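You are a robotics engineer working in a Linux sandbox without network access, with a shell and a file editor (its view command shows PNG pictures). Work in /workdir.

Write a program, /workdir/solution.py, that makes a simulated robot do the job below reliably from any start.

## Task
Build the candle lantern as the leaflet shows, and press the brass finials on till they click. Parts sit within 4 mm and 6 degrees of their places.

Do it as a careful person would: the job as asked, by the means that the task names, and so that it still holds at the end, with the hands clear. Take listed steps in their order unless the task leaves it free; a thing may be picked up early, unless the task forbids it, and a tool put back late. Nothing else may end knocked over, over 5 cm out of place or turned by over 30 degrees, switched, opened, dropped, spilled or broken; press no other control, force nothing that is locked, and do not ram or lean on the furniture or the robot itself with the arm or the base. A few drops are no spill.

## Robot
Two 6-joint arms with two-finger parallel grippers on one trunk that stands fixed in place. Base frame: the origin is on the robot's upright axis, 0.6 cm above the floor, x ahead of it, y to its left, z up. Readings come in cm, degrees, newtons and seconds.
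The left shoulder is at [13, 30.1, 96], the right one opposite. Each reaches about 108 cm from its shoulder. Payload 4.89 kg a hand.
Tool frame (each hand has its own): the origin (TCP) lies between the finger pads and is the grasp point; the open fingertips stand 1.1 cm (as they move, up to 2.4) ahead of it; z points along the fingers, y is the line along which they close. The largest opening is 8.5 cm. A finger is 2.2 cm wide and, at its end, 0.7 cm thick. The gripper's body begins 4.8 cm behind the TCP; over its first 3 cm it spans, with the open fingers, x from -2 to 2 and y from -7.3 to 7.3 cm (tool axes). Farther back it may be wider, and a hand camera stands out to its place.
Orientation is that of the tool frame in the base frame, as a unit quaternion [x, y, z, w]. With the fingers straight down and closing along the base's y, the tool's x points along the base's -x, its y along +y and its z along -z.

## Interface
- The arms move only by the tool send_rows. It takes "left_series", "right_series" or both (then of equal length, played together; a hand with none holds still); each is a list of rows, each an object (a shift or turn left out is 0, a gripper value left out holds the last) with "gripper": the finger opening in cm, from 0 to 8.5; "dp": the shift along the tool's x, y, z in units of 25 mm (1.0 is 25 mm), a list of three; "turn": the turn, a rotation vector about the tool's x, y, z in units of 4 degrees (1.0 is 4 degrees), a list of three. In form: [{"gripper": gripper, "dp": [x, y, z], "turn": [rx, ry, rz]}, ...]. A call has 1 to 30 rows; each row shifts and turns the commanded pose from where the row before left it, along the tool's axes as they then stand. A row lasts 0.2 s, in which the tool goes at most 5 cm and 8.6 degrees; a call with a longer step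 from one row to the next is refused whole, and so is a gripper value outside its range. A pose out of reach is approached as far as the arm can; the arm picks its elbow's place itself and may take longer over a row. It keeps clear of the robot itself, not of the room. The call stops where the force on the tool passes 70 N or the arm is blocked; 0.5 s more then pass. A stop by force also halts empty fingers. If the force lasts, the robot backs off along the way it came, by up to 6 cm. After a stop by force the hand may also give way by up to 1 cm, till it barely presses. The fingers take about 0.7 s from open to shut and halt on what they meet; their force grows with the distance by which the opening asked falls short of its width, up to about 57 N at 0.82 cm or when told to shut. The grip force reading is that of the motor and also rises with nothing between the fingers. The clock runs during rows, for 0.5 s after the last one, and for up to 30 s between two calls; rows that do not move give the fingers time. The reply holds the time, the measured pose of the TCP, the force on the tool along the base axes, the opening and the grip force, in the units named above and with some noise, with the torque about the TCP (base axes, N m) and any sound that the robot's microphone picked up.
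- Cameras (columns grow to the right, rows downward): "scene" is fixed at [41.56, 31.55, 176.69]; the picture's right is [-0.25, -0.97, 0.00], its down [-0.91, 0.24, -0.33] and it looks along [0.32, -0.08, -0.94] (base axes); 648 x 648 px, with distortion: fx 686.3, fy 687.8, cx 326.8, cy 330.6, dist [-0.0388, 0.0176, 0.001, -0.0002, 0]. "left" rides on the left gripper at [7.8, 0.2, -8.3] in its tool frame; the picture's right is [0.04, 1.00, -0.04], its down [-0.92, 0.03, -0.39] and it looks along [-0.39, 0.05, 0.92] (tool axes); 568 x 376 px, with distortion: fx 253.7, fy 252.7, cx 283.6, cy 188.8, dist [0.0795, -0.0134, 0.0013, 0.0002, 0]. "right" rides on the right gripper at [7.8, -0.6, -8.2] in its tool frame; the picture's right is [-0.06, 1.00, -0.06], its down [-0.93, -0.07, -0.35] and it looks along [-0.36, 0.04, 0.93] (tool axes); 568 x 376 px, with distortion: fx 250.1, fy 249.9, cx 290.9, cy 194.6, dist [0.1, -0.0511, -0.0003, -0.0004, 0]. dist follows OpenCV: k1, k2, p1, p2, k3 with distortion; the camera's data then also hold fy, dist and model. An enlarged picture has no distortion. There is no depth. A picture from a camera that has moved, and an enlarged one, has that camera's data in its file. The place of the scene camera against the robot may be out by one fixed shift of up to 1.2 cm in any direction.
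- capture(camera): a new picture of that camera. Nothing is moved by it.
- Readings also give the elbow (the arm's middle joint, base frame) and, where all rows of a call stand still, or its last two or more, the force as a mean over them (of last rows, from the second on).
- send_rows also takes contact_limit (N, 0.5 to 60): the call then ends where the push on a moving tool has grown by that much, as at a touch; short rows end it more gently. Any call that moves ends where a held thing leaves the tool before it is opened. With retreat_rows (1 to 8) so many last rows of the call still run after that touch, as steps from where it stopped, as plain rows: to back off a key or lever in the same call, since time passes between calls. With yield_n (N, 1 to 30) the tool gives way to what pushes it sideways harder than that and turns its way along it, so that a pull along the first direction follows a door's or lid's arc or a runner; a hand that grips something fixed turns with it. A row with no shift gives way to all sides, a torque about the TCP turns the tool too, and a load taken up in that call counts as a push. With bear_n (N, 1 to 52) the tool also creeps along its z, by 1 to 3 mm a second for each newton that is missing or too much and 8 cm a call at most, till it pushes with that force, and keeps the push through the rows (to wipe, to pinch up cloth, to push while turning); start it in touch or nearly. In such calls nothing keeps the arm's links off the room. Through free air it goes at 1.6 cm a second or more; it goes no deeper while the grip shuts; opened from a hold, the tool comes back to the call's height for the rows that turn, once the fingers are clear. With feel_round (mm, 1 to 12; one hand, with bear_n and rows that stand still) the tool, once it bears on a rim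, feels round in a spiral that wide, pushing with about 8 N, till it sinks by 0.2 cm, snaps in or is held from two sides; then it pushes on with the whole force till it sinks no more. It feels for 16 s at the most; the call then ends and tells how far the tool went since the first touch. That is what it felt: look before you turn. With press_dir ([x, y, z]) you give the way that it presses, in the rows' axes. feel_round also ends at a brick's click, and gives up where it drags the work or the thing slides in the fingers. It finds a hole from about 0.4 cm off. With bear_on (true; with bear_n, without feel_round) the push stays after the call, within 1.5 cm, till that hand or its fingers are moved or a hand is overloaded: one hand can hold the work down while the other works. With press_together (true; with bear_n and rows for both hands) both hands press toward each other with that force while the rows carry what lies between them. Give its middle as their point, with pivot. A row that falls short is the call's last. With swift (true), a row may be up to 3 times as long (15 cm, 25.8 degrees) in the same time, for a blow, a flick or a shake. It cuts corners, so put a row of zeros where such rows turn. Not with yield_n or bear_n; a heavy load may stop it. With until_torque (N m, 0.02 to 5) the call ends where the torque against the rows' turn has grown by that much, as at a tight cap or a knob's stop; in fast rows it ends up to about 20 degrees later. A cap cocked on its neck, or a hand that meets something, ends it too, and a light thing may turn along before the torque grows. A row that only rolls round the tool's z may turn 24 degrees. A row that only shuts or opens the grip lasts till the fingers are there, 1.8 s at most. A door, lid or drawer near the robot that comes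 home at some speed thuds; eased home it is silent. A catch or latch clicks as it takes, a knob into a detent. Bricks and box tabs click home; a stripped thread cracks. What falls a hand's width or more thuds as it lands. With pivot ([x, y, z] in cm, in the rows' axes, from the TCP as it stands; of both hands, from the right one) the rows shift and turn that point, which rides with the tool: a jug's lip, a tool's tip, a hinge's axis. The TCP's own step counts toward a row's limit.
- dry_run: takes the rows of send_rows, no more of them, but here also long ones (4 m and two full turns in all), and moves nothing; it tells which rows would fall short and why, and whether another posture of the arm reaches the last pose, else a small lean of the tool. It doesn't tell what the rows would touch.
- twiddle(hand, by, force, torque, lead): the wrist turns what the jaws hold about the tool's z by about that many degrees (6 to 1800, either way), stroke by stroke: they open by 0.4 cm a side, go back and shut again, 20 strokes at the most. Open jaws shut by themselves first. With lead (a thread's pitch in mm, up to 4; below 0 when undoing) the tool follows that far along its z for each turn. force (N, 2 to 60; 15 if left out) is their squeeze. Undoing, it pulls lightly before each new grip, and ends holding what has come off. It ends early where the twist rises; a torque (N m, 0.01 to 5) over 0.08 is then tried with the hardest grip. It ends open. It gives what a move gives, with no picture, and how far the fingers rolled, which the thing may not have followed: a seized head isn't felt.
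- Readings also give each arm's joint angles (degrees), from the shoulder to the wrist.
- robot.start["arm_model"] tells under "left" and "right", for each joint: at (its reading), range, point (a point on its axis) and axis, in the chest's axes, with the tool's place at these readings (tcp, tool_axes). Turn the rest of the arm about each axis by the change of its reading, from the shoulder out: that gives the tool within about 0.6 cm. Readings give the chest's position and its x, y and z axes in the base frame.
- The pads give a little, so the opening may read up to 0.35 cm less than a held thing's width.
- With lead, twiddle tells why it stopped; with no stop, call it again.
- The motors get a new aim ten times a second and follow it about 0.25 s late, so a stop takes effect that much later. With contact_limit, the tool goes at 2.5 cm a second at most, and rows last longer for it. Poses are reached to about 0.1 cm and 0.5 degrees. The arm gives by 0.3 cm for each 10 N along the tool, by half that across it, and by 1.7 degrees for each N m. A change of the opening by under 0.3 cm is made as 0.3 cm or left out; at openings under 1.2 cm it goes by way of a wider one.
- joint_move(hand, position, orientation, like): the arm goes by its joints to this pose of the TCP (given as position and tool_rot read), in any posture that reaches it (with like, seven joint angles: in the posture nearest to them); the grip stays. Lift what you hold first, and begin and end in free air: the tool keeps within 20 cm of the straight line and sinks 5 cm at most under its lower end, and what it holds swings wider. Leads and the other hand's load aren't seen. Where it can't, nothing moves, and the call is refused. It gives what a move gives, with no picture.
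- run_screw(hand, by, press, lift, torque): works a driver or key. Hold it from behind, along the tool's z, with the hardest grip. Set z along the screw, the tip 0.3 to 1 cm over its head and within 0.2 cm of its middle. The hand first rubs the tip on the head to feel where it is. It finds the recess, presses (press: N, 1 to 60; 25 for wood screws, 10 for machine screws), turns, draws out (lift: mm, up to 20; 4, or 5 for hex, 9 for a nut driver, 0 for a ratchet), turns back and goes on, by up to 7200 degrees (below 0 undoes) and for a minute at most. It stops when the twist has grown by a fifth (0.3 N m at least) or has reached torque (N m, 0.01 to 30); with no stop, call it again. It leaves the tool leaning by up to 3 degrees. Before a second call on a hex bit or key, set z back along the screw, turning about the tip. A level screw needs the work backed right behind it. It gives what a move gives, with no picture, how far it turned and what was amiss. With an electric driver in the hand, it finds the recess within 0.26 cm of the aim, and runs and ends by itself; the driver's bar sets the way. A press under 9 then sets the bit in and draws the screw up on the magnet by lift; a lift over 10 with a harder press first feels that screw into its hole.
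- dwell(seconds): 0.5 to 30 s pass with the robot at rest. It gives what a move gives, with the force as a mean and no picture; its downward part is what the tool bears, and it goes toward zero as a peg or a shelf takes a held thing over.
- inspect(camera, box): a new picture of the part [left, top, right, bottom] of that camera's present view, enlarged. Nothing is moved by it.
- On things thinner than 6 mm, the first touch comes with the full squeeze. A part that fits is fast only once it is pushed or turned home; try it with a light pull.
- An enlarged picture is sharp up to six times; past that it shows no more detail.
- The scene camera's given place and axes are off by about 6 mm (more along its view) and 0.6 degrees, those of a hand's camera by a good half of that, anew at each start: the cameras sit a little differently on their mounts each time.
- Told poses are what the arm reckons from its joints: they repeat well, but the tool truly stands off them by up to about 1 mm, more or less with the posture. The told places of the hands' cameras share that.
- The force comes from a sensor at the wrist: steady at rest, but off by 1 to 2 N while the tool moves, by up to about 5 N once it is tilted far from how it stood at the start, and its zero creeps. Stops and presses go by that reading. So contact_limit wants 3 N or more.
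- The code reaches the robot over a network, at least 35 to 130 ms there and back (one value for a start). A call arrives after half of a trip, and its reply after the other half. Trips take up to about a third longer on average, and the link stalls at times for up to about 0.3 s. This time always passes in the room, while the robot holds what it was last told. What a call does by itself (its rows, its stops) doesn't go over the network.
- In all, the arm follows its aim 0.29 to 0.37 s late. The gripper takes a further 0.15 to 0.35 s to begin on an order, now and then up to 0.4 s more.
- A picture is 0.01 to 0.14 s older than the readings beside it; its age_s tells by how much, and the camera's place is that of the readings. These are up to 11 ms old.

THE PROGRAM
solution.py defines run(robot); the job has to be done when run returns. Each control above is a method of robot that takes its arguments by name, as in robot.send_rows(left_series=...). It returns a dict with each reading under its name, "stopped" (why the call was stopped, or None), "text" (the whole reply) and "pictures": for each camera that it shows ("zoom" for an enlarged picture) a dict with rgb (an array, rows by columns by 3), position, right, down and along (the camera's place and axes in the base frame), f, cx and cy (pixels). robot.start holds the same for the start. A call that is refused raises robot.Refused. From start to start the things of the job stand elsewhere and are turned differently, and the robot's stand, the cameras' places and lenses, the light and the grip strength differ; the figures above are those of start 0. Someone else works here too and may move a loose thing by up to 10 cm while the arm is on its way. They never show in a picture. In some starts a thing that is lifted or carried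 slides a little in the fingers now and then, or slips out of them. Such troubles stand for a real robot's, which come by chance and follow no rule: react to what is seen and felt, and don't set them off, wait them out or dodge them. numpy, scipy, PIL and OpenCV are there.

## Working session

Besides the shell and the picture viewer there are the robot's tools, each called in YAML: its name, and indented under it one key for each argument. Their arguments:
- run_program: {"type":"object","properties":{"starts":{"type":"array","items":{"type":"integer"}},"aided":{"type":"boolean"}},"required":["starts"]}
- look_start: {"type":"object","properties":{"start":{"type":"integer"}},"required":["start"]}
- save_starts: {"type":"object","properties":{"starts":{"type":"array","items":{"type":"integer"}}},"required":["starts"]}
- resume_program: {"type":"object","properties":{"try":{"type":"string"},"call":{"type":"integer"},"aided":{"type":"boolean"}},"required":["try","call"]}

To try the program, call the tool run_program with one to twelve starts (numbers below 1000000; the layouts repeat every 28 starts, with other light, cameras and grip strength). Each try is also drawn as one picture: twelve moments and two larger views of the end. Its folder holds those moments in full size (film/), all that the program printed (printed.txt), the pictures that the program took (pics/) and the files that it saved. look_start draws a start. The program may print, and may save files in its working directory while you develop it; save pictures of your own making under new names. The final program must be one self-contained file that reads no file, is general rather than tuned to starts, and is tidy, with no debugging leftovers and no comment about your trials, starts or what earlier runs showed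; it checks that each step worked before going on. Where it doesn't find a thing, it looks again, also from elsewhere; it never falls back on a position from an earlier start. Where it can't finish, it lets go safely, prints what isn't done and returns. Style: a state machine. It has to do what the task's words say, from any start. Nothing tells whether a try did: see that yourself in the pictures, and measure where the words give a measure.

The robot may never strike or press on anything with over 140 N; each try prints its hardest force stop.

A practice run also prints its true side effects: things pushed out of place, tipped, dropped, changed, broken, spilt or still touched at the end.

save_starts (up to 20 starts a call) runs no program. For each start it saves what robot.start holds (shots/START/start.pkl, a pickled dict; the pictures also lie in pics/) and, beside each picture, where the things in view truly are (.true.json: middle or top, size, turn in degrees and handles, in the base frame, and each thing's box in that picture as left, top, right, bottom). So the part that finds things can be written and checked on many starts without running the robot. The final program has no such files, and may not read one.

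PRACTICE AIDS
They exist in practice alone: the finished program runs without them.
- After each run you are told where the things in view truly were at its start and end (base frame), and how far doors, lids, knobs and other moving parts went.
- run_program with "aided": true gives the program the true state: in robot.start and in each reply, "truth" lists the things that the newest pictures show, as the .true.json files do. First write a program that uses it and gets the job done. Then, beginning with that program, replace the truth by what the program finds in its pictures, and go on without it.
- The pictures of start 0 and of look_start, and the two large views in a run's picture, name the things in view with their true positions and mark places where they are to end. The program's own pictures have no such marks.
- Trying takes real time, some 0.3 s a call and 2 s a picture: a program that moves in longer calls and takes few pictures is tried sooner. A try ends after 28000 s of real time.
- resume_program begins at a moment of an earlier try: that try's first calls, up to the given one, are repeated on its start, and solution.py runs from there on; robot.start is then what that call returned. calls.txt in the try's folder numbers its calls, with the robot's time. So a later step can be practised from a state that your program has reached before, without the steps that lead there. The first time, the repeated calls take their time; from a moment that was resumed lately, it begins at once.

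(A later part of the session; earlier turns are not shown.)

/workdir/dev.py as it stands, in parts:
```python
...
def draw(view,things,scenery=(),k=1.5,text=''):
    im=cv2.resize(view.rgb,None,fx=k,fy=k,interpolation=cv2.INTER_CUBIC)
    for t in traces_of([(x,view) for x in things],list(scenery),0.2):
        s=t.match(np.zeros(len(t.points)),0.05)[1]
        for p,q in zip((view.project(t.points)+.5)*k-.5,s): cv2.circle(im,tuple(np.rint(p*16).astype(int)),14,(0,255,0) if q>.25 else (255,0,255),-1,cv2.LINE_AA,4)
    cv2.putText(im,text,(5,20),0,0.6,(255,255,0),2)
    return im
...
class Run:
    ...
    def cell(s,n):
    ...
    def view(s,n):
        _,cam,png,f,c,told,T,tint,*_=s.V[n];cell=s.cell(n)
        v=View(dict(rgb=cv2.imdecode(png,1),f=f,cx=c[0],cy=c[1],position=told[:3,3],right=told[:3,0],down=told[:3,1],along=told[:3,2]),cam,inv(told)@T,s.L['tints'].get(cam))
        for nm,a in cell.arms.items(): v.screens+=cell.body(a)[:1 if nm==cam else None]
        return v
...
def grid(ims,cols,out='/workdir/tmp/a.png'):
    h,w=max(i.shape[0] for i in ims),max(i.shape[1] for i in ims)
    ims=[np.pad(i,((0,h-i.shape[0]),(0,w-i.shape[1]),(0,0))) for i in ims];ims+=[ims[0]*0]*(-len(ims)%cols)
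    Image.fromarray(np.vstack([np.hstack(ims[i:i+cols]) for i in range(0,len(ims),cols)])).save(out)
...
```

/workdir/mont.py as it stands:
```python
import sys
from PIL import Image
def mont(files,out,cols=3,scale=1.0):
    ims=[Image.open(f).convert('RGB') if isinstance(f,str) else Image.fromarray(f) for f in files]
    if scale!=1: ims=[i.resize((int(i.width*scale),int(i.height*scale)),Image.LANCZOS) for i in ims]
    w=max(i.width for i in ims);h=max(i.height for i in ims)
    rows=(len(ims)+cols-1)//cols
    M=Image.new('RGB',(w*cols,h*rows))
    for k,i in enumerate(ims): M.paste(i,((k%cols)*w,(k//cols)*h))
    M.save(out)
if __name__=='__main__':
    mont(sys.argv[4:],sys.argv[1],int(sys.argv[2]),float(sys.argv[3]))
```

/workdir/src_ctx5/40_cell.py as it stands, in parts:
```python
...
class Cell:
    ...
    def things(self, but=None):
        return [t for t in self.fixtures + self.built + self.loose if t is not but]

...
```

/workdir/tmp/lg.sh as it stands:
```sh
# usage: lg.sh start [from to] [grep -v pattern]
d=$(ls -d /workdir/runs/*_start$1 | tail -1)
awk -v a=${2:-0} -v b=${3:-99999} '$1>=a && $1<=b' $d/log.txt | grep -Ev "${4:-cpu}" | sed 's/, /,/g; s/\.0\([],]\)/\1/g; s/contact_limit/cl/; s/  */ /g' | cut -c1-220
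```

run_program:
  starts: [30,31,33,39]

```text
start 30: the program ran to its end; ended at 1819 s after 796 calls; force stops 0; side effects: none; picture: runs/023_start30/film.png
truly, at the start (base frame, cm): grooved post middle [96.6, 29.6, 83.5], turned 77.0 degrees; grooved post middle [95.3, 23.8, 83.5], turned 77.0 degrees; grooved post middle [90.3, 31.0, 83.5], turned 77.0 degrees; grooved post middle [88.9, 25.2, 83.5], turned 77.0 degrees; teal slat middle [72.7, -26.2, 79.0], turned -103.0 degrees; teal slat middle [80.0, 30.3, 79.0], turned 77.0 degrees; teal slat middle [82.6, -28.5, 79.0], turned 77.0 degrees; teal slat middle [76.0, -27.0, 79.0], turned -103.0 degrees; red slat middle [83.3, 29.5, 79.0], turned 77.0 degrees; red slat middle [67.6, -27.0, 79.0], turned -99.0 degrees; red slat middle [85.9, -29.2, 79.0], turned -103.0 degrees; red slat middle [79.3, -27.7, 79.0], turned 77.0 degrees; pillar candle middle [85.1, 16.2, 80.6], turned -91.0 degrees; lantern top middle [69.5, -10.9, 81.3], turned 150.0 degrees; brass finial middle [85.8, 36.3, 77.7], turned 97.0 degrees; brass finial middle [73.2, 3.4, 77.7], turned -178.0 degrees
truly, at the end (base frame, cm): grooved post middle [81.6, 7.6, 83.7], turned -103.0 degrees; grooved post middle [91.7, 5.2, 83.7], turned 78.0 degrees; grooved post middle [89.4, -4.9, 83.7], turned 77.0 degrees; grooved post middle [79.2, -2.6, 83.7], turned 77.0 degrees; teal slat middle [80.4, 2.5, 81.4], turned -104.0 degrees; teal slat middle [84.3, -3.7, 81.4], turned -13.0 degrees; teal slat middle [90.5, 0.2, 81.4], turned -103.0 degrees; teal slat middle [86.6, 6.4, 81.4], turned -13.0 degrees; red slat middle [84.3, -3.8, 85.9], turned 167.0 degrees; red slat middle [86.6, 6.4, 85.9],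 turned 167.0 degrees; red slat middle [90.5, 0.1, 85.9], turned 77.0 degrees; red slat middle [80.4, 2.5, 85.9], turned -103.0 degrees; pillar candle middle [85.5, 1.4, 83.0], turned -92.0 degrees; lantern top middle [85.5, 1.3, 91.9], turned -103.0 degrees; brass finial middle [79.2, -2.6, 90.6], turned 173.0 degrees; brass finial middle [76.9, 1.9, 78.1], turned -72.0 degrees
tiers [ 0.04  -0.079]
62 carry: INJECTED drop
120 plan: there is no way to bring a post to its place
154 carry: INJECTED drop
321 carry: INJECTED drop
354 carry: the part slipped out of the fingers
419 carry: INJECTED drop
632 carry: the part slipped out of the fingers
659 plan: there is no way to bring a finial to its place
686 plan: there is no way to bring a finial to its place
713 plan: there is no way to bring a finial to its place
741 plan: there is no way to bring a finial to its place
767 plan: there is no way to bring a finial to its place
794 plan: there is no way to bring a finial to its place
Not done: 1 x finial not put in.
t 1819 n 796 cpu 422

start 31: the program ran to its end; ended at 1821 s after 788 calls; force stops 0; side effects: none; picture: runs/023_start31/film.png
truly, at the start (base frame, cm): grooved post middle [93.5, 29.5, 83.3], turned 84.0 degrees; grooved post middle [92.6, 23.9, 83.3], turned 81.0 degrees; grooved post middle [87.4, 30.5, 83.3], turned 81.0 degrees; grooved post middle [86.5, 24.9, 83.3], turned 81.0 degrees; teal slat middle [74.2, -24.7, 79.0], turned -99.0 degrees; teal slat middle [83.7, -26.2, 79.0], turned -99.0 degrees; teal slat middle [77.4, -25.2, 79.0], turned -99.0 degrees; teal slat middle [80.9, 28.6, 79.0], turned 81.0 degrees; red slat middle [80.5, -25.7, 79.0], turned -99.0 degrees; red slat middle [69.3, -24.4, 79.0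], turned -104.0 degrees; red slat middle [86.9, -26.8, 79.0], turned -99.0 degrees; red slat middle [77.7, 29.2, 79.0], turned 81.0 degrees; pillar candle middle [88.5, 43.1, 78.1], turned 172.0 degrees; lantern top middle [71.3, -10.5, 81.2], turned 160.0 degrees; brass finial middle [88.2, 18.7, 77.8], turned 124.0 degrees; brass finial middle [72.7, -1.3, 77.8], turned -50.0 degrees
truly, at the end (base frame, cm): grooved post middle [81.1, 7.7, 83.5], turned 81.0 degrees; grooved post middle [90.8, 6.2, 83.5], turned 81.0 degrees; grooved post middle [79.6, -2.1, 83.5], turned 81.0 degrees; grooved post middle [89.3, -3.5, 83.5], turned 81.0 degrees; teal slat middle [80.4, 2.8, 81.3], turned 81.0 degrees; teal slat middle [90.1, 1.3, 81.3], turned -99.0 degrees; teal slat middle [86.0, 6.9, 81.3], turned -9.0 degrees; teal slat middle [84.5, -2.8, 81.3], turned -9.0 degrees; red slat middle [84.5, -2.8, 85.6], turned 172.0 degrees; red slat middle [90.1, 1.4, 85.6], turned 82.0 degrees; red slat middle [80.4, 2.8, 85.6], turned -99.0 degrees; red slat middle [86.0, 6.9, 85.6], turned -9.0 degrees; pillar candle middle [85.2, 2.1, 82.8], turned -154.0 degrees; lantern top middle [85.2, 2.1, 91.3], turned -99.0 degrees; brass finial middle [81.1, 7.7, 90.0], turned 119.0 degrees; brass finial middle [89.3, -3.5, 90.0], turned -119.0 degrees
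tiers [ 0.048 -0.092]
52 carry: INJECTED drop
153 carry: INJECTED drop
245 carry: INJECTED drop
286 carry: INJECTED drop
339 pick: the fingers did not close on the teal slat
376 pick: the fingers did not close on the teal slat
413 pick: the fingers did not close on the teal slat
452 pick: the fingers did not close on the teal slat
583 carry: INJECTED drop
699 carry: INJECTED drop
The lantern is built, and all four finials clicked.
t 1821 n 788 cpu 498

start 33: the program ran to its end; ended at 1265 s after 587 calls; force stops 0; side effects: none; picture: runs/023_start33/film.png
truly, at the start (base frame, cm): grooved post middle [91.5, 27.8, 83.3], turned -97.0 degrees; grooved post middle [90.7, 22.1, 83.3], turned 82.0 degrees; grooved post middle [85.4, 28.6, 83.3], turned 82.0 degrees; grooved post middle [84.6, 23.0, 83.3], turned -100.0 degrees; red slat middle [82.5, -28.1, 79.0], turned 82.0 degrees; red slat middle [69.8, -26.3, 79.0], turned -98.0 degrees; red slat middle [78.9, 26.7, 79.0], turned -98.0 degrees; red slat middle [73.0, -26.7, 79.0], turned -98.0 degrees; teal slat middle [74.0, 25.8, 79.0], turned -115.0 degrees; teal slat middle [76.2, -27.2, 79.0], turned -98.0 degrees; teal slat middle [79.4, -27.6, 79.0], turned 82.0 degrees; teal slat middle [87.3, -28.2, 79.0], turned -97.0 degrees; pillar candle middle [69.1, 24.8, 80.5], turned 166.0 degrees; lantern top middle [68.9, -13.5, 81.2], turned 81.0 degrees; brass finial middle [83.4, 14.8, 77.8], turned 18.0 degrees; brass finial middle [78.9, 10.4, 78.1], turned 107.0 degrees
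truly, at the end (base frame, cm): grooved post middle [87.5, -5.4, 83.5], turned -99.0 degrees; grooved post middle [89.1, 4.3, 83.5], turned 81.0 degrees; grooved post middle [77.8, -3.9, 83.5], turned 81.0 degrees; grooved post middle [79.4, 5.8, 83.5], turned 80.0 degrees; red slat middle [78.5, 1.0, 81.3], turned -99.0 degrees; red slat middle [88.3, -0.6, 81.3], turned 81.0 degrees; red slat middle [82.7, -4.6, 81.3], turned 171.0 degrees; red slat middle [84.2, 5.0, 81.3], turned -9.0 degrees; teal slat middle [88.3, -0.6, 85.6], turned -99.0 degrees; teal slat middle [82.7, -4.7, 85.6], turned -9.0 degrees; teal slat middle [78.6, 1.0, 85.6], turned -99.0 degrees; teal slat middle [84.2, 5.0, 85.6], turned -9.0 degrees; pillar candle middle [83.4, 0.2, 82.8], turned 157.0 degrees; lantern top middle [83.4, 0.2, 91.3], turned 81.0 degrees; brass finial middle [77.8, -3.9, 90.0], turned 87.0 degrees; brass finial middle [89.1, 4.3, 90.0], turned 164.0 degrees
tiers [-0.077  0.072]
77 carry: INJECTED drop
191 carry: INJECTED drop
334 carry: INJECTED drop
368 pick: INJECTED drop
534 carry: INJECTED drop
The lantern is built, and all four finials clicked.
t 1265 n 587 cpu 240

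start 39: the program ran to its end; ended at 1188 s after 527 calls; force stops 0; side effects: none; picture: runs/023_start39/film.png
truly, at the start (base frame, cm): grooved post middle [84.4, 64.1, 83.7], turned 96.0 degrees; grooved post middle [85.0, 58.4, 83.7], turned 96.0 degrees; grooved post middle [78.2, 63.4, 83.7], turned -82.0 degrees; grooved post middle [78.9, 57.8, 83.7], turned 96.0 degrees; red slat middle [86.5, 7.5, 79.4], turned 96.0 degrees; red slat middle [72.4, 59.9, 79.4], turned -84.0 degrees; red slat middle [89.7, 7.8, 79.4], turned 96.0 degrees; red slat middle [69.3, 59.6, 79.4], turned 96.0 degrees; teal slat middle [92.9, 8.2, 79.4], turned 96.0 degrees; teal slat middle [80.1, 6.8, 79.4], turned 96.0 degrees; teal slat middle [76.9, 6.4, 79.4], turned 96.0 degrees; teal slat middle [83.3, 7.1, 79.4], turned -84.0 degrees; pillar candle middle [83.0, 48.1, 80.9], turned 117.0 degrees; lantern top middle [72.3, 20.1, 81.6], turned -130.0 degrees; brass finial middle [72.9, 52.8, 78.5], turned 133.0 degrees; brass finial middle [73.7, 44.0, 78.2], turned 24.0 degrees
truly, at the end (base frame, cm): grooved post middle [79.2, 30.1, 84.0], turned 96.0 degrees; grooved post middle [88.1, 41.0, 83.9], turned 96.0 degrees; grooved post middle [78.4, 40.0, 83.9], turned 6.0 degrees; grooved post middle [89.3, 31.2, 84.0], turned 96.0 degrees; red slat middle [83.2, 40.5, 81.7], turned -174.0 degrees; red slat middle [84.3, 30.7, 81.7], turned -173.0 degrees; red slat middle [78.8, 35.1, 81.7], turned 95.0 degrees; red slat middle [88.7, 36.1, 81.7], turned -83.0 degrees; teal slat middle [78.7, 35.1, 86.0], turned -86.0 degrees; teal slat middle [88.8, 36.1, 86.0], turned 98.0 degrees; teal slat middle [84.5, 30.7, 86.0], turned -174.0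 degrees; teal slat middle [83.2, 40.5, 86.0], turned 6.0 degrees; pillar candle middle [83.8, 35.7, 83.2], turned 112.0 degrees; lantern top middle [76.7, 27.8, 86.5], turned 134.0 degrees; brass finial middle [72.9, 52.8, 78.5], turned 133.0 degrees; brass finial middle [73.7, 43.9, 78.2], turned -65.0 degrees
tiers [-0.068  0.057]
63 carry: INJECTED drop
126 carry: INJECTED drop
299 carry: INJECTED drop
366 carry: INJECTED drop
393 plan: there is no way to bring a top to its place
420 plan: there is no way to bring a top to its place
446 plan: there is no way to bring a top to its place
471 plan: there is no way to bring a top to its place
497 plan: there is no way to bring a top to its place
525 plan: there is no way to bring a top to its place
Not done: 1 x top not put in, 4 x finial not put in.
t 1188 n 527 cpu 262
```

```bash
cd /workdir; F='cpu|freer|lantern|colour|refit|press|> |likeliest| put '; bash tmp/lg.sh 30 60 156 "$F" | cut -c1-130; bash tmp/lg.sh 30 620 690 "$F" | cut -c1-130;  bash tmp/lg.sh 30 | grep -B1 "slipped" | cut -c1-130; bash tmp/lg.sh 31 332 339 'cpu|freer'| cut -c1-150;bash tmp/lg.sh 31 286 500 "$F"| cut -c1-130;  bash tmp/lg.sh 39 366 421 "$F" | cut -c1-130; cat > tmp/x.py <<'E'
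from dev import *
ims=[]
for s,a,b,k in ((30,652,659,2),(30,112,120,1),(31,322,336,3),(39,385,393,3)):
    r=Run(s)
    for n in [n for n in r.V if a<n<=b][-k:]:
        c=r.cell(min(m for m in r.V if m>b));v=r.view(n);ims.append(draw(v,c.loose,c.things(),0.75,f'{s} {n}'))
grid(ims,3)
E
./py tmp/x.py
```

```text
61 136 INJECT post 16
62 141 SETBACK INJECTED drop
82 172 stock 16 [('post',[-5.2,-9.8,1.2],(0.79,1341,0.65,False))] [('post',(0.15,1638,0.36,False)),('post',(0.19,1528,0.32,False))
88 214 closer post 3 0.64 [-1.3,-7.3,1.28,80.02,-53.09,-54.32]
88 214 move left post post [19.89,1.8] [20,1.8] [-3,47,71,137,84,-16] [22,65,35,120,93,9] [-0.36,0,8.39,0,160,0]
105 262 move left post post [0.53,1.8] [0,1.8] [2,56,46,102,89,-13] [22,58,42,100,90,9] [0,0,8.46,0,180,0]
120 287 SETBACK there is no way to bring a post to its place
140 321 stock 15 [] []
146 356 closer post 3 0.94 [-1.53,-7.49,3.62,81.82,-51.88,-56.66]
146 356 move right post post [22.01,0.7] [70,1.8] [17,43,90,155,89,10] [37,68,62,191,136,-158] [1.94,0,8.1,-0,-110,-0]
153 371 INJECT post 18
154 377 SETBACK INJECTED drop
624 1408 move right finial None [7.46,1.8] [0,1.8] [25,51,71,127,95,38] [20,48,73,122,90,-130] [-1.58,0,1.51,0,90,0]
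632 1429 SETBACK the part slipped out of the fingers
653 1461 stock 0 [('finial',[-9.7,-1.1,1.7],(0.8,461,0.6,False))] []
659 1487 closer finial 3 0.96 [-10.17,-1.91,0.86,39.38,54.39,108.66]
659 1487 SETBACK there is no way to bring a finial to its place
678 1520 stock 1 [] []
686 1547 closer finial 3 0.97 [-10.17,-1.91,0.83,35.56,56.27,100.53]
686 1547 SETBACK there is no way to bring a finial to its place
354 833 > right 25 [82.38,-11.56,98.76] w 0.0 F [0.3,0.6,0] {'stopped': 'stopped in row 17 (right hand): the held thing left the t
354 833 SETBACK the part slipped out of the fingers
--
632 1429 > right 30 [72.55,0.33,92.67] w 1.12 F [-0.5,1.3,0.5] {'stopped': 'stopped in row 11 (right hand): the held thing left th
632 1429 SETBACK the part slipped out of the fingers
332 808 > right 30 [82.34,-7.31,87.77] w 5.0 F [0.2,-0.7,-0.5] 
333 809 > right 2 [82.34,-7.31,87.81] w 5.0 F [0.3,-0.6,-0.3] 
334 809 refit teal 0.25 [0.98,135] [0.09,0.06,-0.17,-0.46,0.47,0.21]
334 809 colour 0.93 0.81
335 810 > right 2 [82.43,-7.32,87.75] w 5.0 F [1.2,-0.4,-0.3] 
336 814 > right 17 {'cl': 6.0} [81.62,-6.29,80.82] w 5.0 F [1,-0.4,-0.1] 
337 816 > right 1 [81.63,-6.28,81] w 3.44 F [0.8,-1.1,1.6] 
338 817 > right 1 [81.61,-6.19,80.8] w 5.0 F [0.8,-0.9,0.7] 
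339 819 > right 7 [82.43,-7.34,87.75] w 5.0 F [0.5,-1.3,-0.3] 
339 819 SETBACK the fingers did not close on the teal slat
286 664 SETBACK INJECTED drop
308 699 stock 9 [('teal',[-1.7,-6.6,4.4],(0.82,797,0.69,False))] [('teal',(0.4,378,0.42,True)),('teal',(0.36,373,0.56,True)),('tea
314 742 closer teal 3 0.79 [-1.92,-6.65,4.47,105.52,-34.03,-129.73]
314 742 move left teal teal [0.6,0.7] [0,1.1] [15,60,41,101,90,6] [18,55,51,106,90,-80] [-1,0,3.28,0,180,0]
330 788 move right teal None [11.04,0.7] [30,1.8] [13,59,50,104,80,124] [28,61,60,147,75,152] [1.26,1.87,0,-52.38,90.73,-90.73]
339 819 SETBACK the fingers did not close on the teal slat
360 856 stock 10 [] []
366 893 closer red 3 0.67 [6.27,-28.27,2.18,-0.26,-0.16,90.01]
366 893 move right teal None [12.04,1.1] [30,1.8] [13,61,46,100,80,123] [18,49,80,139,62,110] [1.26,1.87,0,-52.38,90.73,-90.73]
369 909 move right teal None [10.69,1.1] [30,1.8] [13,59,49,104,80,122] [18,49,80,139,62,110] [1.26,1.87,0,-52.38,90.73,-90.73]
376 930 SETBACK the fingers did not close on the teal slat
398 970 stock 10 [] []
404 1009 closer teal 3 0.78 [-1.82,-6.61,4.52,103.45,-30.8,-127.41]
404 1009 move right teal None [11.21,1.1] [30,1.1] [13,61,46,100,81,121] [28,60,62,148,75,151] [1.26,1.87,0,-52.38,90.73,-90.73]
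413 1038 SETBACK the fingers did not close on the teal slat
436 1085 stock 10 [] []
443 1124 closer teal 3 0.85 [-2.14,-6.84,4.19,113.37,-30,-125.32]
443 1124 move right teal None [10.29,1.8] [30,1.8] [13,56,58,115,80,122] [18,49,80,139,62,110] [1.26,1.87,0,-52.38,90.73,-90.73]
452 1154 SETBACK the fingers did not close on the teal slat
473 1193 stock 10 [] []
480 1233 closer teal 3 0.8 [-2.13,-6.82,4.18,112.77,-28.81,-124.36]
480 1233 move left teal None [24.72,0.7] [18,1.8] [16,55,56,126,70,6] [14,36,89,138,77,-44] [5.81,0,-0.48,-0,-108,-0]
494 1269 move left teal teal [63,1.8] [27,0.7] [1,52,110,207,40,143] [16,51,70,148,93,6] [0.14,0,3.07,0,153,0]
366 780 SETBACK INJECTED drop
387 813 stock 4 [('top',[-7.9,-6.9,9.3],(0.85,2145,0.52,False))] [('top',(0.21,1350,0.24,False)),('top',(0.31,1621,0.34,False)),('
393 858 closer top 3 0.88 [-5.24,-5.08,7.94,60.1,-35.26,-42.24]
393 858 SETBACK there is no way to bring a top to its place
414 894 stock 5 [] []
420 925 closer top 3 0.88 [-5.26,-5.06,7.94,60.13,-35.26,-42.28]
420 925 SETBACK there is no way to bring a top to its place
```

View /workdir/tmp/a.png

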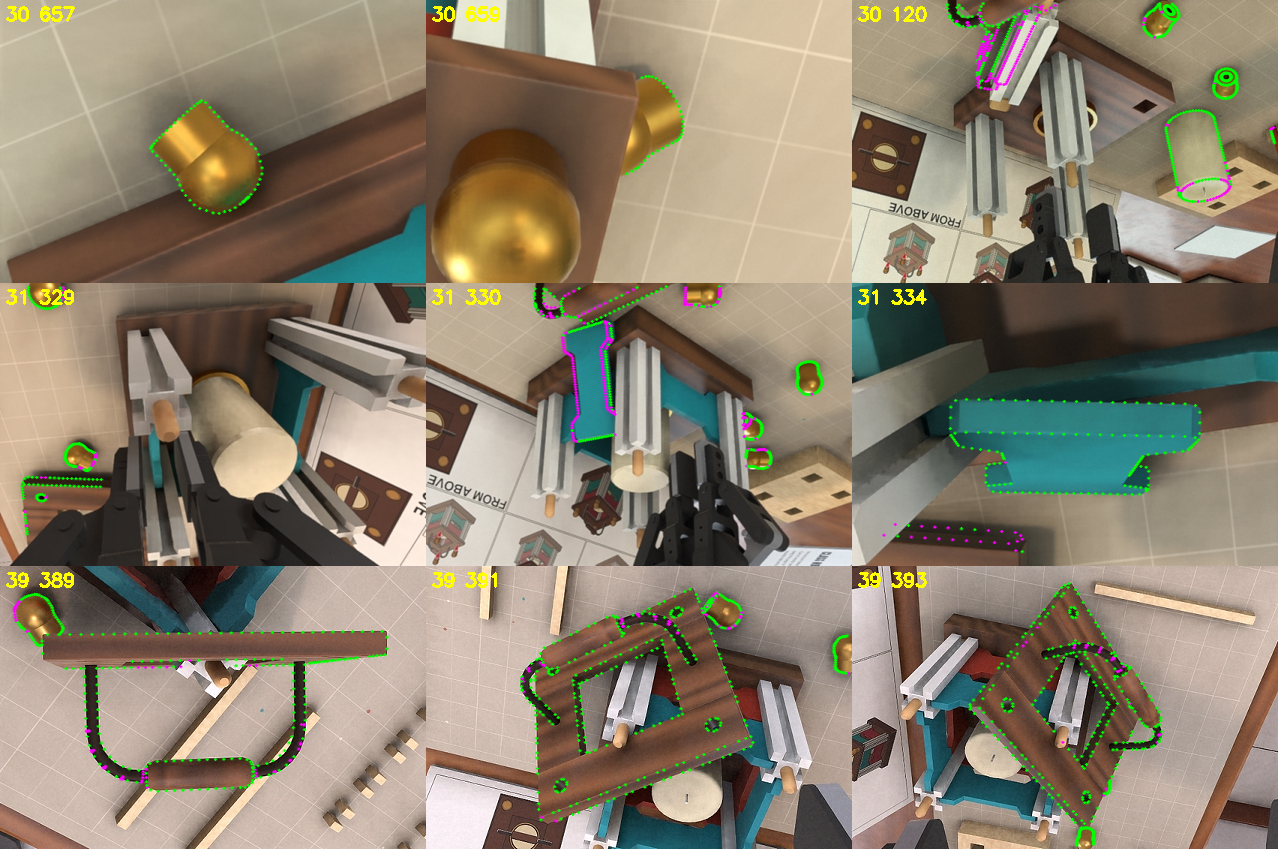

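```bash
cd /workdir && wc -l src/*.py && cat src/05_dev.py && ls
```

```text
   111 src/00_head.py
    19 src/05_dev.py
   244 src/10_shapes.py
   159 src/20_arm.py
   257 src/30_fit.py
   242 src/40_cell.py
   157 src/50_setup.py
   367 src/60_survey.py
   312 src/70_plan.py
   336 src/80_steps.py
   323 src/90_job.py
  2527 total
import pickle, time, traceback, sys  #DEV
class LOG:  #DEV
    lines, views, t, n, cell = [], [], 0.0, 0, None  #DEV
    INJECT, rng = dict(post=0.3, candle=0.5, teal=0.25, red=0.25, top=0.5, finial=0.2), None  #DEV
    def dice(arm):  #DEV
        LOG.rng = LOG.rng or np.random.default_rng(int(arm.robot.start['pictures']['scene']['rgb'].sum())); return LOG.rng  #DEV
    def say(*a):  #DEV
        LOG.lines.append('%d %.0f ' % (LOG.n, LOG.t) + ' '.join(str(np.round(x, 2).tolist()) if isinstance(x, (float, np.floating, np.ndarray, tuple)) else str(x) for x in a))  #DEV
    def call(arm, rows, options):  #DEV
        LOG.t, LOG.n = arm.reply['time_s'], LOG.n + 1  #DEV
        extra = {k: v for k, v in arm.reply.items() if not k.startswith(('left', 'right', 'chest', 'stopped ', 'hardest', 'stops')) and k not in ('text', 'pictures', 'time_s') and v}  #DEV
        LOG.say('   >', arm.name, len(rows), options or '', arm.at[:3, 3], 'w', float(arm.width), 'F', arm.force.round(1), str(extra or '').replace('the force on the tool changed by as much as was asked', 'TOUCH')[:110])  #DEV
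    def view(cell, v):  #DEV
        LOG.n += 1  #DEV
        LOG.views.append((LOG.n, v.camera, cv2.imencode('.png', v.rgb)[1], v.f, v.centre, v.told, v.T.copy(), v.mat_tint, {n: (a.at.copy(), a.joints.copy(), a.width) for n, a in cell.arms.items()}, [[(t.kind, t.T.copy(), t.rest and tuple(t.rest)) for t in g] for g in (cell.fixtures, cell.built, cell.loose)]))  #DEV
    def save(cell):  #DEV
        open('log.txt', 'w').write('\n'.join(LOG.lines) + '\n')  #DEV
        pickle.dump(dict(views=LOG.views, start=dict(cell.robot.start), scale=cell.kit.scale, mat=cell.mat, corrections=cell.corrections, tints=cell.mat_tints, fields=[f.__dict__ for f in cell.fields], ground=[g.solid.vertices for g in cell.ground]), open('log.pkl', 'wb'))  #DEV
def sixD(T): return np.r_[T[:3, 3], rotvec(T[:3, :3])]  #DEV
dev.py
ed.py
mont.py
ortho.py
pics
py
rect.py
runs
shots
solution.py
src
src_ctx3
src_ctx4
src_ctx5
start0
tmp
```

```bash
cd /workdir && cat src/70_plan.py
```

```text
# ---------------------------------------------------------------- the leaflet's steps, and how parts can be held

# A part's place in the base's frame; how far above it the part enters; how far above it the fingers let go.
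Step = collections.namedtuple("Step", "kind seat lead short")
Grip = collections.namedtuple("Grip", "T width back cost")


def leaflet_steps(kit, tiers):
    """The steps in the leaflet's order; within each, the far places come first."""
    corners = [np.array([a, b, 0]) * kit.pitch for a, b in QUADRANTS]
    steps = [Step("post", pose(corner), kit.tenon_length, 0) for corner in corners]
    steps.append(Step("candle", pose(), kit.ring_height, 0))
    for (tier, colour), yaw in itertools.product(enumerate(tiers), (90, 0, 180, 270)):
        seat = pose(R=rot(EZ, yaw)) @ pose((0, -kit.pitch, (2 * tier + 1) * kit.slat_rise))
        steps.append(Step(colour, seat, kit.post_height - 2 * tier * kit.slat_rise, 0 if tier else 0.9))
    steps.append(Step("top", pose(kit.post_height * EZ, rot(EZ, 90)), kit.peg_length, 0))
    return steps + [Step("finial", pose(corner + (kit.post_height + kit.top_thick) * EZ),
                         kit.peg_length - kit.top_thick, 0.3) for corner in corners]


def symmetries(kind):
    """The turns that leave a part as it is."""
    if kind in SLATS:
        return np.array([pose()] + [pose(R=rot(axis, 180)) for axis in (EX, EY, EZ)])
    return np.array([pose(R=rot(EZ, yaw)) for yaw in range(0, 360, dict(base=360, top=180, post=90).get(kind, 15))])


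def grip_at(solid, T, width, cost=0.0):
    """The grip with the tool at T in the part's frame; back is how far the tool must draw back to be clear."""
    return Grip(T, width, fingertip(width) - apply(inv(T), solid.vertices)[:, 2].min() + 0.9, cost)


def standoff(T, grip, share=1.0):
    return T @ pose(-share * grip.back * EZ)


@functools.cache
def grips(kit, kind):
    """The ways to hold a part. The fingers lean about the line along which they close."""
    found = []

    def add(point, lean, depth, width, cost, aside=0.0, frame=np.eye(3)):
        R = frame @ rot(EY, lean) @ tool_down()
        found.append(grip_at(kit.solids[kind], pose(point + R @ (aside, 0, depth - fingertip(width)), R), width, cost))

    def skimming(lean, lowest, edge=PAD_HALF):
        """The depth at which the pads' lowest corner lies so far under the point."""
        return (lowest - edge * abs(math.sin(math.radians(lean)))) / math.cos(math.radians(lean))

    if kind == "base":
        for lean, yaw in itertools.product((0, -8, 8, -16, 16, 24), range(0, 360, 15)):
            add(kit.ring_height * EZ, lean, skimming(lean, 0.6), 2 * kit.ring_out, 0.3 * abs(lean), frame=rot(EZ, yaw))
    elif kind == "post":
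        for lean, depth in itertools.product(range(-130, 131, 10), (1.3, 0.85, 0.3)):
            add((kit.post_height - 1.8) * EZ, lean, depth, 2 * kit.post_half, 0.15 * abs(lean) + 10 * (1.3 - depth))
        for lean, depth in itertools.product((-120, -105, -90, -75, -60, 60, 75, 90, 105, 120), (0.85, 0.5)):
            add(2.5 * EZ, lean, depth, 2 * kit.post_half, 30 - 10 * depth)
    elif kind == "candle":
        for lean, below in itertools.product(range(-130, 131, 10), (2.0, 5.0)):
            if below < 3 or abs(lean) > 55:
                add((kit.candle_height - below) * EZ, lean, 1.0, 2 * kit.candle_radius, 0.15 * abs(lean) + below)
    elif kind == "top":
        for lean, roll in itertools.product(range(-40, 41, 10), range(-30, 31, 10)):
            add(kit.handle_height * EZ, lean, 1.0, 2 * kit.handle_radius, 0.15 * abs(lean) + 0.6 * abs(roll),
                frame=rot(EX, roll))
    elif kind == "finial":
        for lean, (depth, aside) in itertools.product(range(-150, 151, 10), ((0.8, 0), (0.6, 0), (0.55, 0.45))):
            add((kit.finial_height - kit.head) * EZ, lean, depth, 2 * kit.head,
                0.1 * abs(lean) + 20 * (0.8 - depth) + 10 * aside, aside * np.sign(lean * (abs(lean) - 90)))
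        for skew, (depth, aside) in itertools.product(range(-54, 55, 18), ((0.8, 0), (0.54, 0.45), (0.54, -0.45))):
            across, rim = rot(EY, skew) @ EZ, -np.sign(skew) * kit.stem * EX
            crown = (kit.finial_height - kit.head) * EZ + kit.head * across
            add((crown + rim) / 2, 0, depth, (crown - rim) @ across, 30 + 0.5 * abs(skew) + 20 * abs(aside), aside,
                rot(EY, skew) @ rot(EX, 90))
    else:
        for lean, x, depth in itertools.product(range(-45, 46, 9), range(-2, 3), (1.3, 0.85, 0.5)):
            add(np.array([x, 0, kit.waist]), lean, depth, 2 * kit.slat_thick,
                0.15 * abs(lean) + 1.5 * abs(x) + 20 * (1.3 - depth))
        for lean, x in itertools.product((-18, 0, 18), (-1, 1)):
            add(np.array([x * (kit.slat_half - 0.5), 0, kit.slat_rise]), lean, 0.55, 2 * kit.slat_thick, 26)
        for lean, z, depth in itertools.product(range(54, 127, 18), (-1, 0, 1), (1.3, 0.7)):
            add(np.array([kit.slat_half, 0, z]), lean, depth, 2 * kit.slat_thick, 50 - 15 * depth)
        for lean, (x, half) in itertools.product(range(-60, 61, 15), ((0, kit.waist), (kit.slat_half - 0.8, kit.slat_rise))):
            corner = np.sign(lean) * 0.5 * PAD_HALF
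            add(np.array([x, 0, 0]), lean, skimming(lean, kit.slat_thick - 0.1, abs(corner)), 2 * half,
                0.3 * abs(lean), aside=corner, frame=rot(EX, -90))
    return found


# ---------------------------------------------------------------- planning the moves

# A pose of a part; the straight way that it needs above that; the loose part that lies there, if any.
Spot = collections.namedtuple("Spot", "T lead cost part", defaults=(0.0, None))
Hold = collections.namedtuple("Hold", "arm spot grip T opening")

# The ways to set a part down for a new grip: its turn, the range of its headings, the cost.
UPENDED, ON_SIDE = rot(EY, 90), rot(EX, 90)
SLAT_STANDS = ((np.eye(3), 180, 0), (UPENDED, 180, 25), (ON_SIDE, 180, 5))
STANDS = dict(base=(), top=((np.eye(3), 180, 0),), post=((np.eye(3), 90, 25), (ON_SIDE, 360, 10)),
              candle=((np.eye(3), 1, 0), (UPENDED, 360, 25)), finial=((np.eye(3), 1, 0), (UPENDED, 360, 10)),
              teal=SLAT_STANDS, red=SLAT_STANDS)


def spot_of(cell, part):
    """Where a loose part lies. A round one is taken as rolled so that its y is level."""
    R, points = part.T[:3, :3], apply(part.T, probes(part.solid))
    if part.kind in ROUND:
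        R = rot(EZ, heading(R[:, 2])) @ rot(EY, angle_between(R[:, 2], EZ))
    leads = [2.4 if part.kind == "post" else 1.7]
    leads += [rise + 0.9 for rise in np.arange(0, 14, 0.6) if clearance(points + rise * EZ, 0.0, cell.built, 0.3) < 0.3]
    return Spot(pose(part.T[:3, 3], R), max(leads), 0.0, part)


def seat_of(base, step):
    return Spot(shifted(base @ step.seat, step.short * EZ), step.lead - step.short + 0.6)


def bare_places(cell, kind):
    """A few places with room for such a part: best amid the mat and well away from all else, last beside the mat."""
    corners = cell.ground[-1].solid.vertices[:, :2]
    low, high = corners.min(0), corners.max(0)
    grid = np.array([(x, y, 0.9) for x in np.arange(low[0], high[0]) for y in np.arange(low[1] - 7, high[1] + 7)])
    points, inward = apply(cell.mat, grid), np.minimum(grid[:, :2] - low, high - grid[:, :2])
    beside = inward[:, 1] < 0
    room = np.min([t.solid.distance(apply(inv(t.T), points), 12) for t in cell.things()]
                  + [field.distance(points) - 2 * beside for field in cell.fields] + [abs(inward).min(1) + 0.5], axis=0)
    needed = dict(top=8.5, post=6.5, finial=2.5).get(kind, 4.8)
    drawback = 0.3 * abs(grid[:, 0] - low[0] - 10) + 8 * beside
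    for _ in range(7):
        best = np.argmax(np.where(room < needed, -np.inf, room.clip(0, needed + 2) - drawback))
        if room[best] < needed:
            return
        room[np.linalg.norm(points - points[best], axis=1) < 9] = 0
        yield np.r_[points[best, :2], cell.table - MAT_THICKNESS * beside[best]]


def resting(solid, R, place):
    """The pose in which a solid, turned by R, has its middle over a place and its lowest point level with it."""
    return pose(place - np.r_[(R @ solid.centre)[:2], (solid.vertices @ R[2]).min()], R)


def resting_spots(cell, kind):
    """Poses in which a part can be set down."""
    return [Spot(resting(cell.kit.solids[kind], rot(EZ, yaw) @ turn, place), 1.5,
                 cost + 2 * rank + 60 * (place[2] < cell.table))
            for rank, place in enumerate(bare_places(cell, kind)) for turn, headings, cost in STANDS[kind]
            for yaw in range(0, headings, 30)]


class Planner:
    """Finds the cheapest way to bring a part to a goal, setting it down for a new grip where need be.

    costs holds, for each spot, arm, grip and symmetry, what it costs to hold the part there like that.
    At first it only tells of reach; clearance is looked into for the entries that a best way uses.
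    """

    REGRIP, UNTESTED, MOST_MOVES = 60.0, 5.0, 4

    def __init__(self, cell, kind, starts, goals, held=None, whim=0.0):
        """Starts are spots; or there are none, and held is the arm and the grip that hold the part now."""
        self.cell, self.kind, self.held = cell, kind, held
        self.only = starts[0].part if len(starts) == 1 else None  # a part is never in its own way
        self.arms = list(cell.arms.values())
        self.grips = grips(cell.kit, kind) + ([held[1]] if held else [])
        self.spots = starts + goals + resting_spots(cell, kind)
        self.starts, self.goals = np.arange(len(starts)), len(starts) + np.arange(len(goals))
        self.openings = {}
        self.tools = (np.array([s.T for s in self.spots])[:, None, None] @ symmetries(kind)
                      @ np.array([g.T for g in self.grips])[:, None])
        spot, grip, turn = np.nonzero((self.tools[..., 2, 2] < 0.05) & (abs(self.tools[..., 2, 1]) < 0.6))
        tools = np.array([self.tools[spot, grip, turn]] * 3)
        tools[1, :, 2, 3] += np.array([s.lead for s in self.spots])[spot]
        tools[2, :, :3, 3] -= np.array([g.back for g in self.grips])[grip, None] * tools[0, :, :3, 2]
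        shared = (np.array([g.cost for g in self.grips])[grip] + np.array([s.cost for s in self.spots])[spot]) / 2
        shared += self.UNTESTED + 12 * (1 + tools[0, :, 2, 2]) + 10 * abs(tools[0, :, 2, 1])
        shared += 20 * (0.5 - tools[0, :, 2, :3] @ unit(cell.mounts["left"][:3, 3] - 4 * EZ)).clip(0)  # a low camera
        self.costs = np.full((len(self.spots), len(self.arms)) + self.tools.shape[1:3], np.inf)
        for k, arm in enumerate(self.arms):
            self.costs[spot, k, grip, turn] = shared + arm.kin.strain(tools).max(0) + whim * cell.random.random(len(spot))

    def best_way(self):
        """The entries of costs along the cheapest way, from the first pick to the last release; or None."""
        costs = self.costs.min(3).reshape(len(self.spots), -1)
        lying, holding = np.full(len(costs), np.inf), np.full(costs.shape[1], np.inf)
        lying[self.starts] = 0
        if self.held:
            holding[(self.arms.index(self.held[0]) + 1) * len(self.grips) - 1] = 0
        layers = []
        for move in range(self.MOST_MOVES):
            picks = lying[:, None] + costs
            releases = (picks.min(0) if move or not self.held else holding) + costs
            lying = releases.min(1) + self.REGRIP
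            layers.append((picks.argmin(0), releases.argmin(1), lying[self.goals]))
            lying[:self.goals[-1] + 1] = np.inf
        totals = np.array([layer[2] for layer in layers])
        if totals.min() == np.inf:
            return None
        last, goal = np.unravel_index(totals.argmin(), totals.shape)
        way, spot = [], self.goals[goal]
        for picked_at, held_by, _ in layers[last::-1]:
            arm, grip = divmod(held_by[spot], len(self.grips))
            way = [(s, arm, grip, self.costs[s, arm, grip].argmin()) for s in (picked_at[held_by[spot]], spot)] + way
            spot = way[0][0]
        self.total = totals.min()  #DEV
        return way[1:] if self.held else way

    def tightness(self, entry):
        """What the lack of room costs for an entry. Notes the best opening for it."""
        cell, (arm, spot, grip, T, _) = self.cell, self.hold(entry)
        things = cell.things(but=spot.part or self.only)
        corners = apply(T, fingers(round(grip.width, 1)).vertices)
        if clearance(corners, 0.0, cell.ground) < 0.03 or cell.arm_room(arm, T, things, 0.3) < 0.2:
            return np.inf
        room = -np.inf
        for spare in (0.9, 0.55, 0.35):
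            if room < min(spare, 0.5):
                free = min(cell.hand_room(T, grip.width + 2 * spare, things, 0.6), spare + 0.05)
                if free > room + 0.03:
                    room, self.openings[entry] = free, grip.width + 2 * spare
        for share in (0.5, 1.0):
            room = cell.hand_room(standoff(T, grip, share), self.openings[entry], things, room)
        if room < 0.03 or cell.arm_room(arm, standoff(T, grip), things, 0.3) < 0.2:
            return np.inf
        part, others = Thing(cell.kit.solids[self.kind], spot.T), [t for t in cell.loose if t in things]
        for height in np.arange(spot.lead, 0, -1.2):
            above = shifted(T, height * EZ)
            if (cell.arm_room(arm, above, things, 0.3) < 0.2 or cell.hand_room(above, grip.width, things, 0.1) < 0.03
                    or clearance(apply(part.T, probes(part.solid)) + height * EZ, 0.0, others, 0) < -0.18):
                return np.inf
        return 60 * max(0.5 - room, 0)

    def hold(self, entry):
        spot, arm, grip, turn = entry
        return Hold(self.arms[arm], self.spots[spot], self.grips[grip], self.tools[spot, grip, turn],
                    self.openings.get(entry))

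    def reachable(self, entry):
        """Whether the hand can get to an entry from above, both empty and with the part."""
        arm, spot, grip, T, opening = self.hold(entry)
        part = Thing(self.cell.kit.solids[self.kind], spot.T, self.kind)
        things = self.cell.things(but=spot.part or self.only)
        aloft = arm.kin.nearest(shifted(T, (self.cell.table + 32 - T[2, 3]) * EZ))
        return (self.cell.route(arm, standoff(T, grip), aloft, opening, things + [part]) is not None
                and (not spot.lead or self.cell.route(arm, shifted(T, spot.lead * EZ), aloft, grip.width, things,
                                                      part.at(inv(T) @ spot.T)) is not None))

    def first_move(self):
        """The holds for the pick (unless the part is held) and the release of the first move; or None."""
        tested, reached = set(), set()
        while (way := self.best_way()) is not None:
            order = [way[0], way[-1]] + way
            entry = next((e for e in order if e not in tested), None)
            if entry is not None:
                tested.add(entry)
                self.costs[entry] += self.tightness(entry) - self.UNTESTED
                continue
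            entry = next((e for e in order if e not in reached), None)
            if entry is None:
                self.way, self.tested = way, tested  #DEV
                return [self.hold(e) for e in way[:1 if self.held else 2]]
            reached.add(entry)
            if not self.reachable(entry):
                self.costs[entry] = np.inf
        self.tested = tested  #DEV
        return None


def lantern_at(kit, base, steps):
    return [Thing(kit.solids[step.kind], base @ step.seat, step.kind) for step in steps]


def base_place(cell, steps):
    """A pose near the base's own at which all slats are within reach, and the loose parts in the way there."""
    kind = steps[5].kind
    entries = np.array([shifted(s.seat, (s.lead + 1) * EZ) for s in steps if s.kind == kind])
    easy = np.array([g.T for g in grips(cell.kit, kind) if g.T[2, 2] < -0.94 and g.cost < 6])
    tools = (entries[:, None, None] @ symmetries(kind)[[0, 3]] @ easy[:, None]).reshape(len(entries), -1, 4, 4)
    start, points, options = cell.base.T, probes(cell.base.solid), []
    for shift, toward, yaw in itertools.product((0, 1.5, 3, 4.2), range(90, 271, 30), (0, -8, 8, -16, 16, -24, 24)):
        T = start @ pose(rot(EZ, toward) @ EX * shift, rot(EZ, yaw))
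        strain = np.min([arm.kin.strain(T @ tools).min(1) for arm in cell.arms.values()], axis=0).max()
        if strain < np.inf:
            if not shift and not yaw:
                return start, []
            swept = np.vstack([apply(P, points) for P in line(start, T, 1.5, 8)])
            in_way = [part for part in cell.loose if clearance(swept, 0.0, [part]) < 0.4]
            options.append((3 * strain + 1.5 * shift + 0.6 * abs(yaw) + 40 * len(in_way), T, in_way))
    return min(options, key=lambda option: option[0])[1:] if options else (start, [])


def hemmed_in(cell, base, steps):
    """The loose parts that could no longer be picked once the lantern has grown on a base at this pose."""
    ahead = copy.copy(cell)
    for part in cell.loose:
        if np.linalg.norm((part.middle - base[:3, 3])[:2]) < 21:
            turn = [step.kind for step in steps].index(part.kind)
            ahead.built = [cell.base.at(base)] + lantern_at(cell.kit, base, steps[:turn])
            ahead.loose = [other for other in cell.loose if other.kind in [step.kind for step in steps[turn:]]]
            goals = [seat_of(base, step) for step in steps if step.kind == part.kind]
            if Planner(ahead, part.kind, [spot_of(ahead, part)], goals).first_move() is None:
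                yield part


def move_aside(cell, part, whim=0.0, held=None):
    """The first move that takes a part to a free place well away from the lantern and from where it is."""
    goals = [spot for spot in resting_spots(cell, part.kind)
             if gap(spot.T, cell.base.T)[0] > 16 and (held or gap(spot.T, part.T)[0] > 4)]
    starts = [] if held else [spot_of(cell, part)]
    return Planner(cell, part.kind, starts, goals, held, whim).first_move() if goals else None
```

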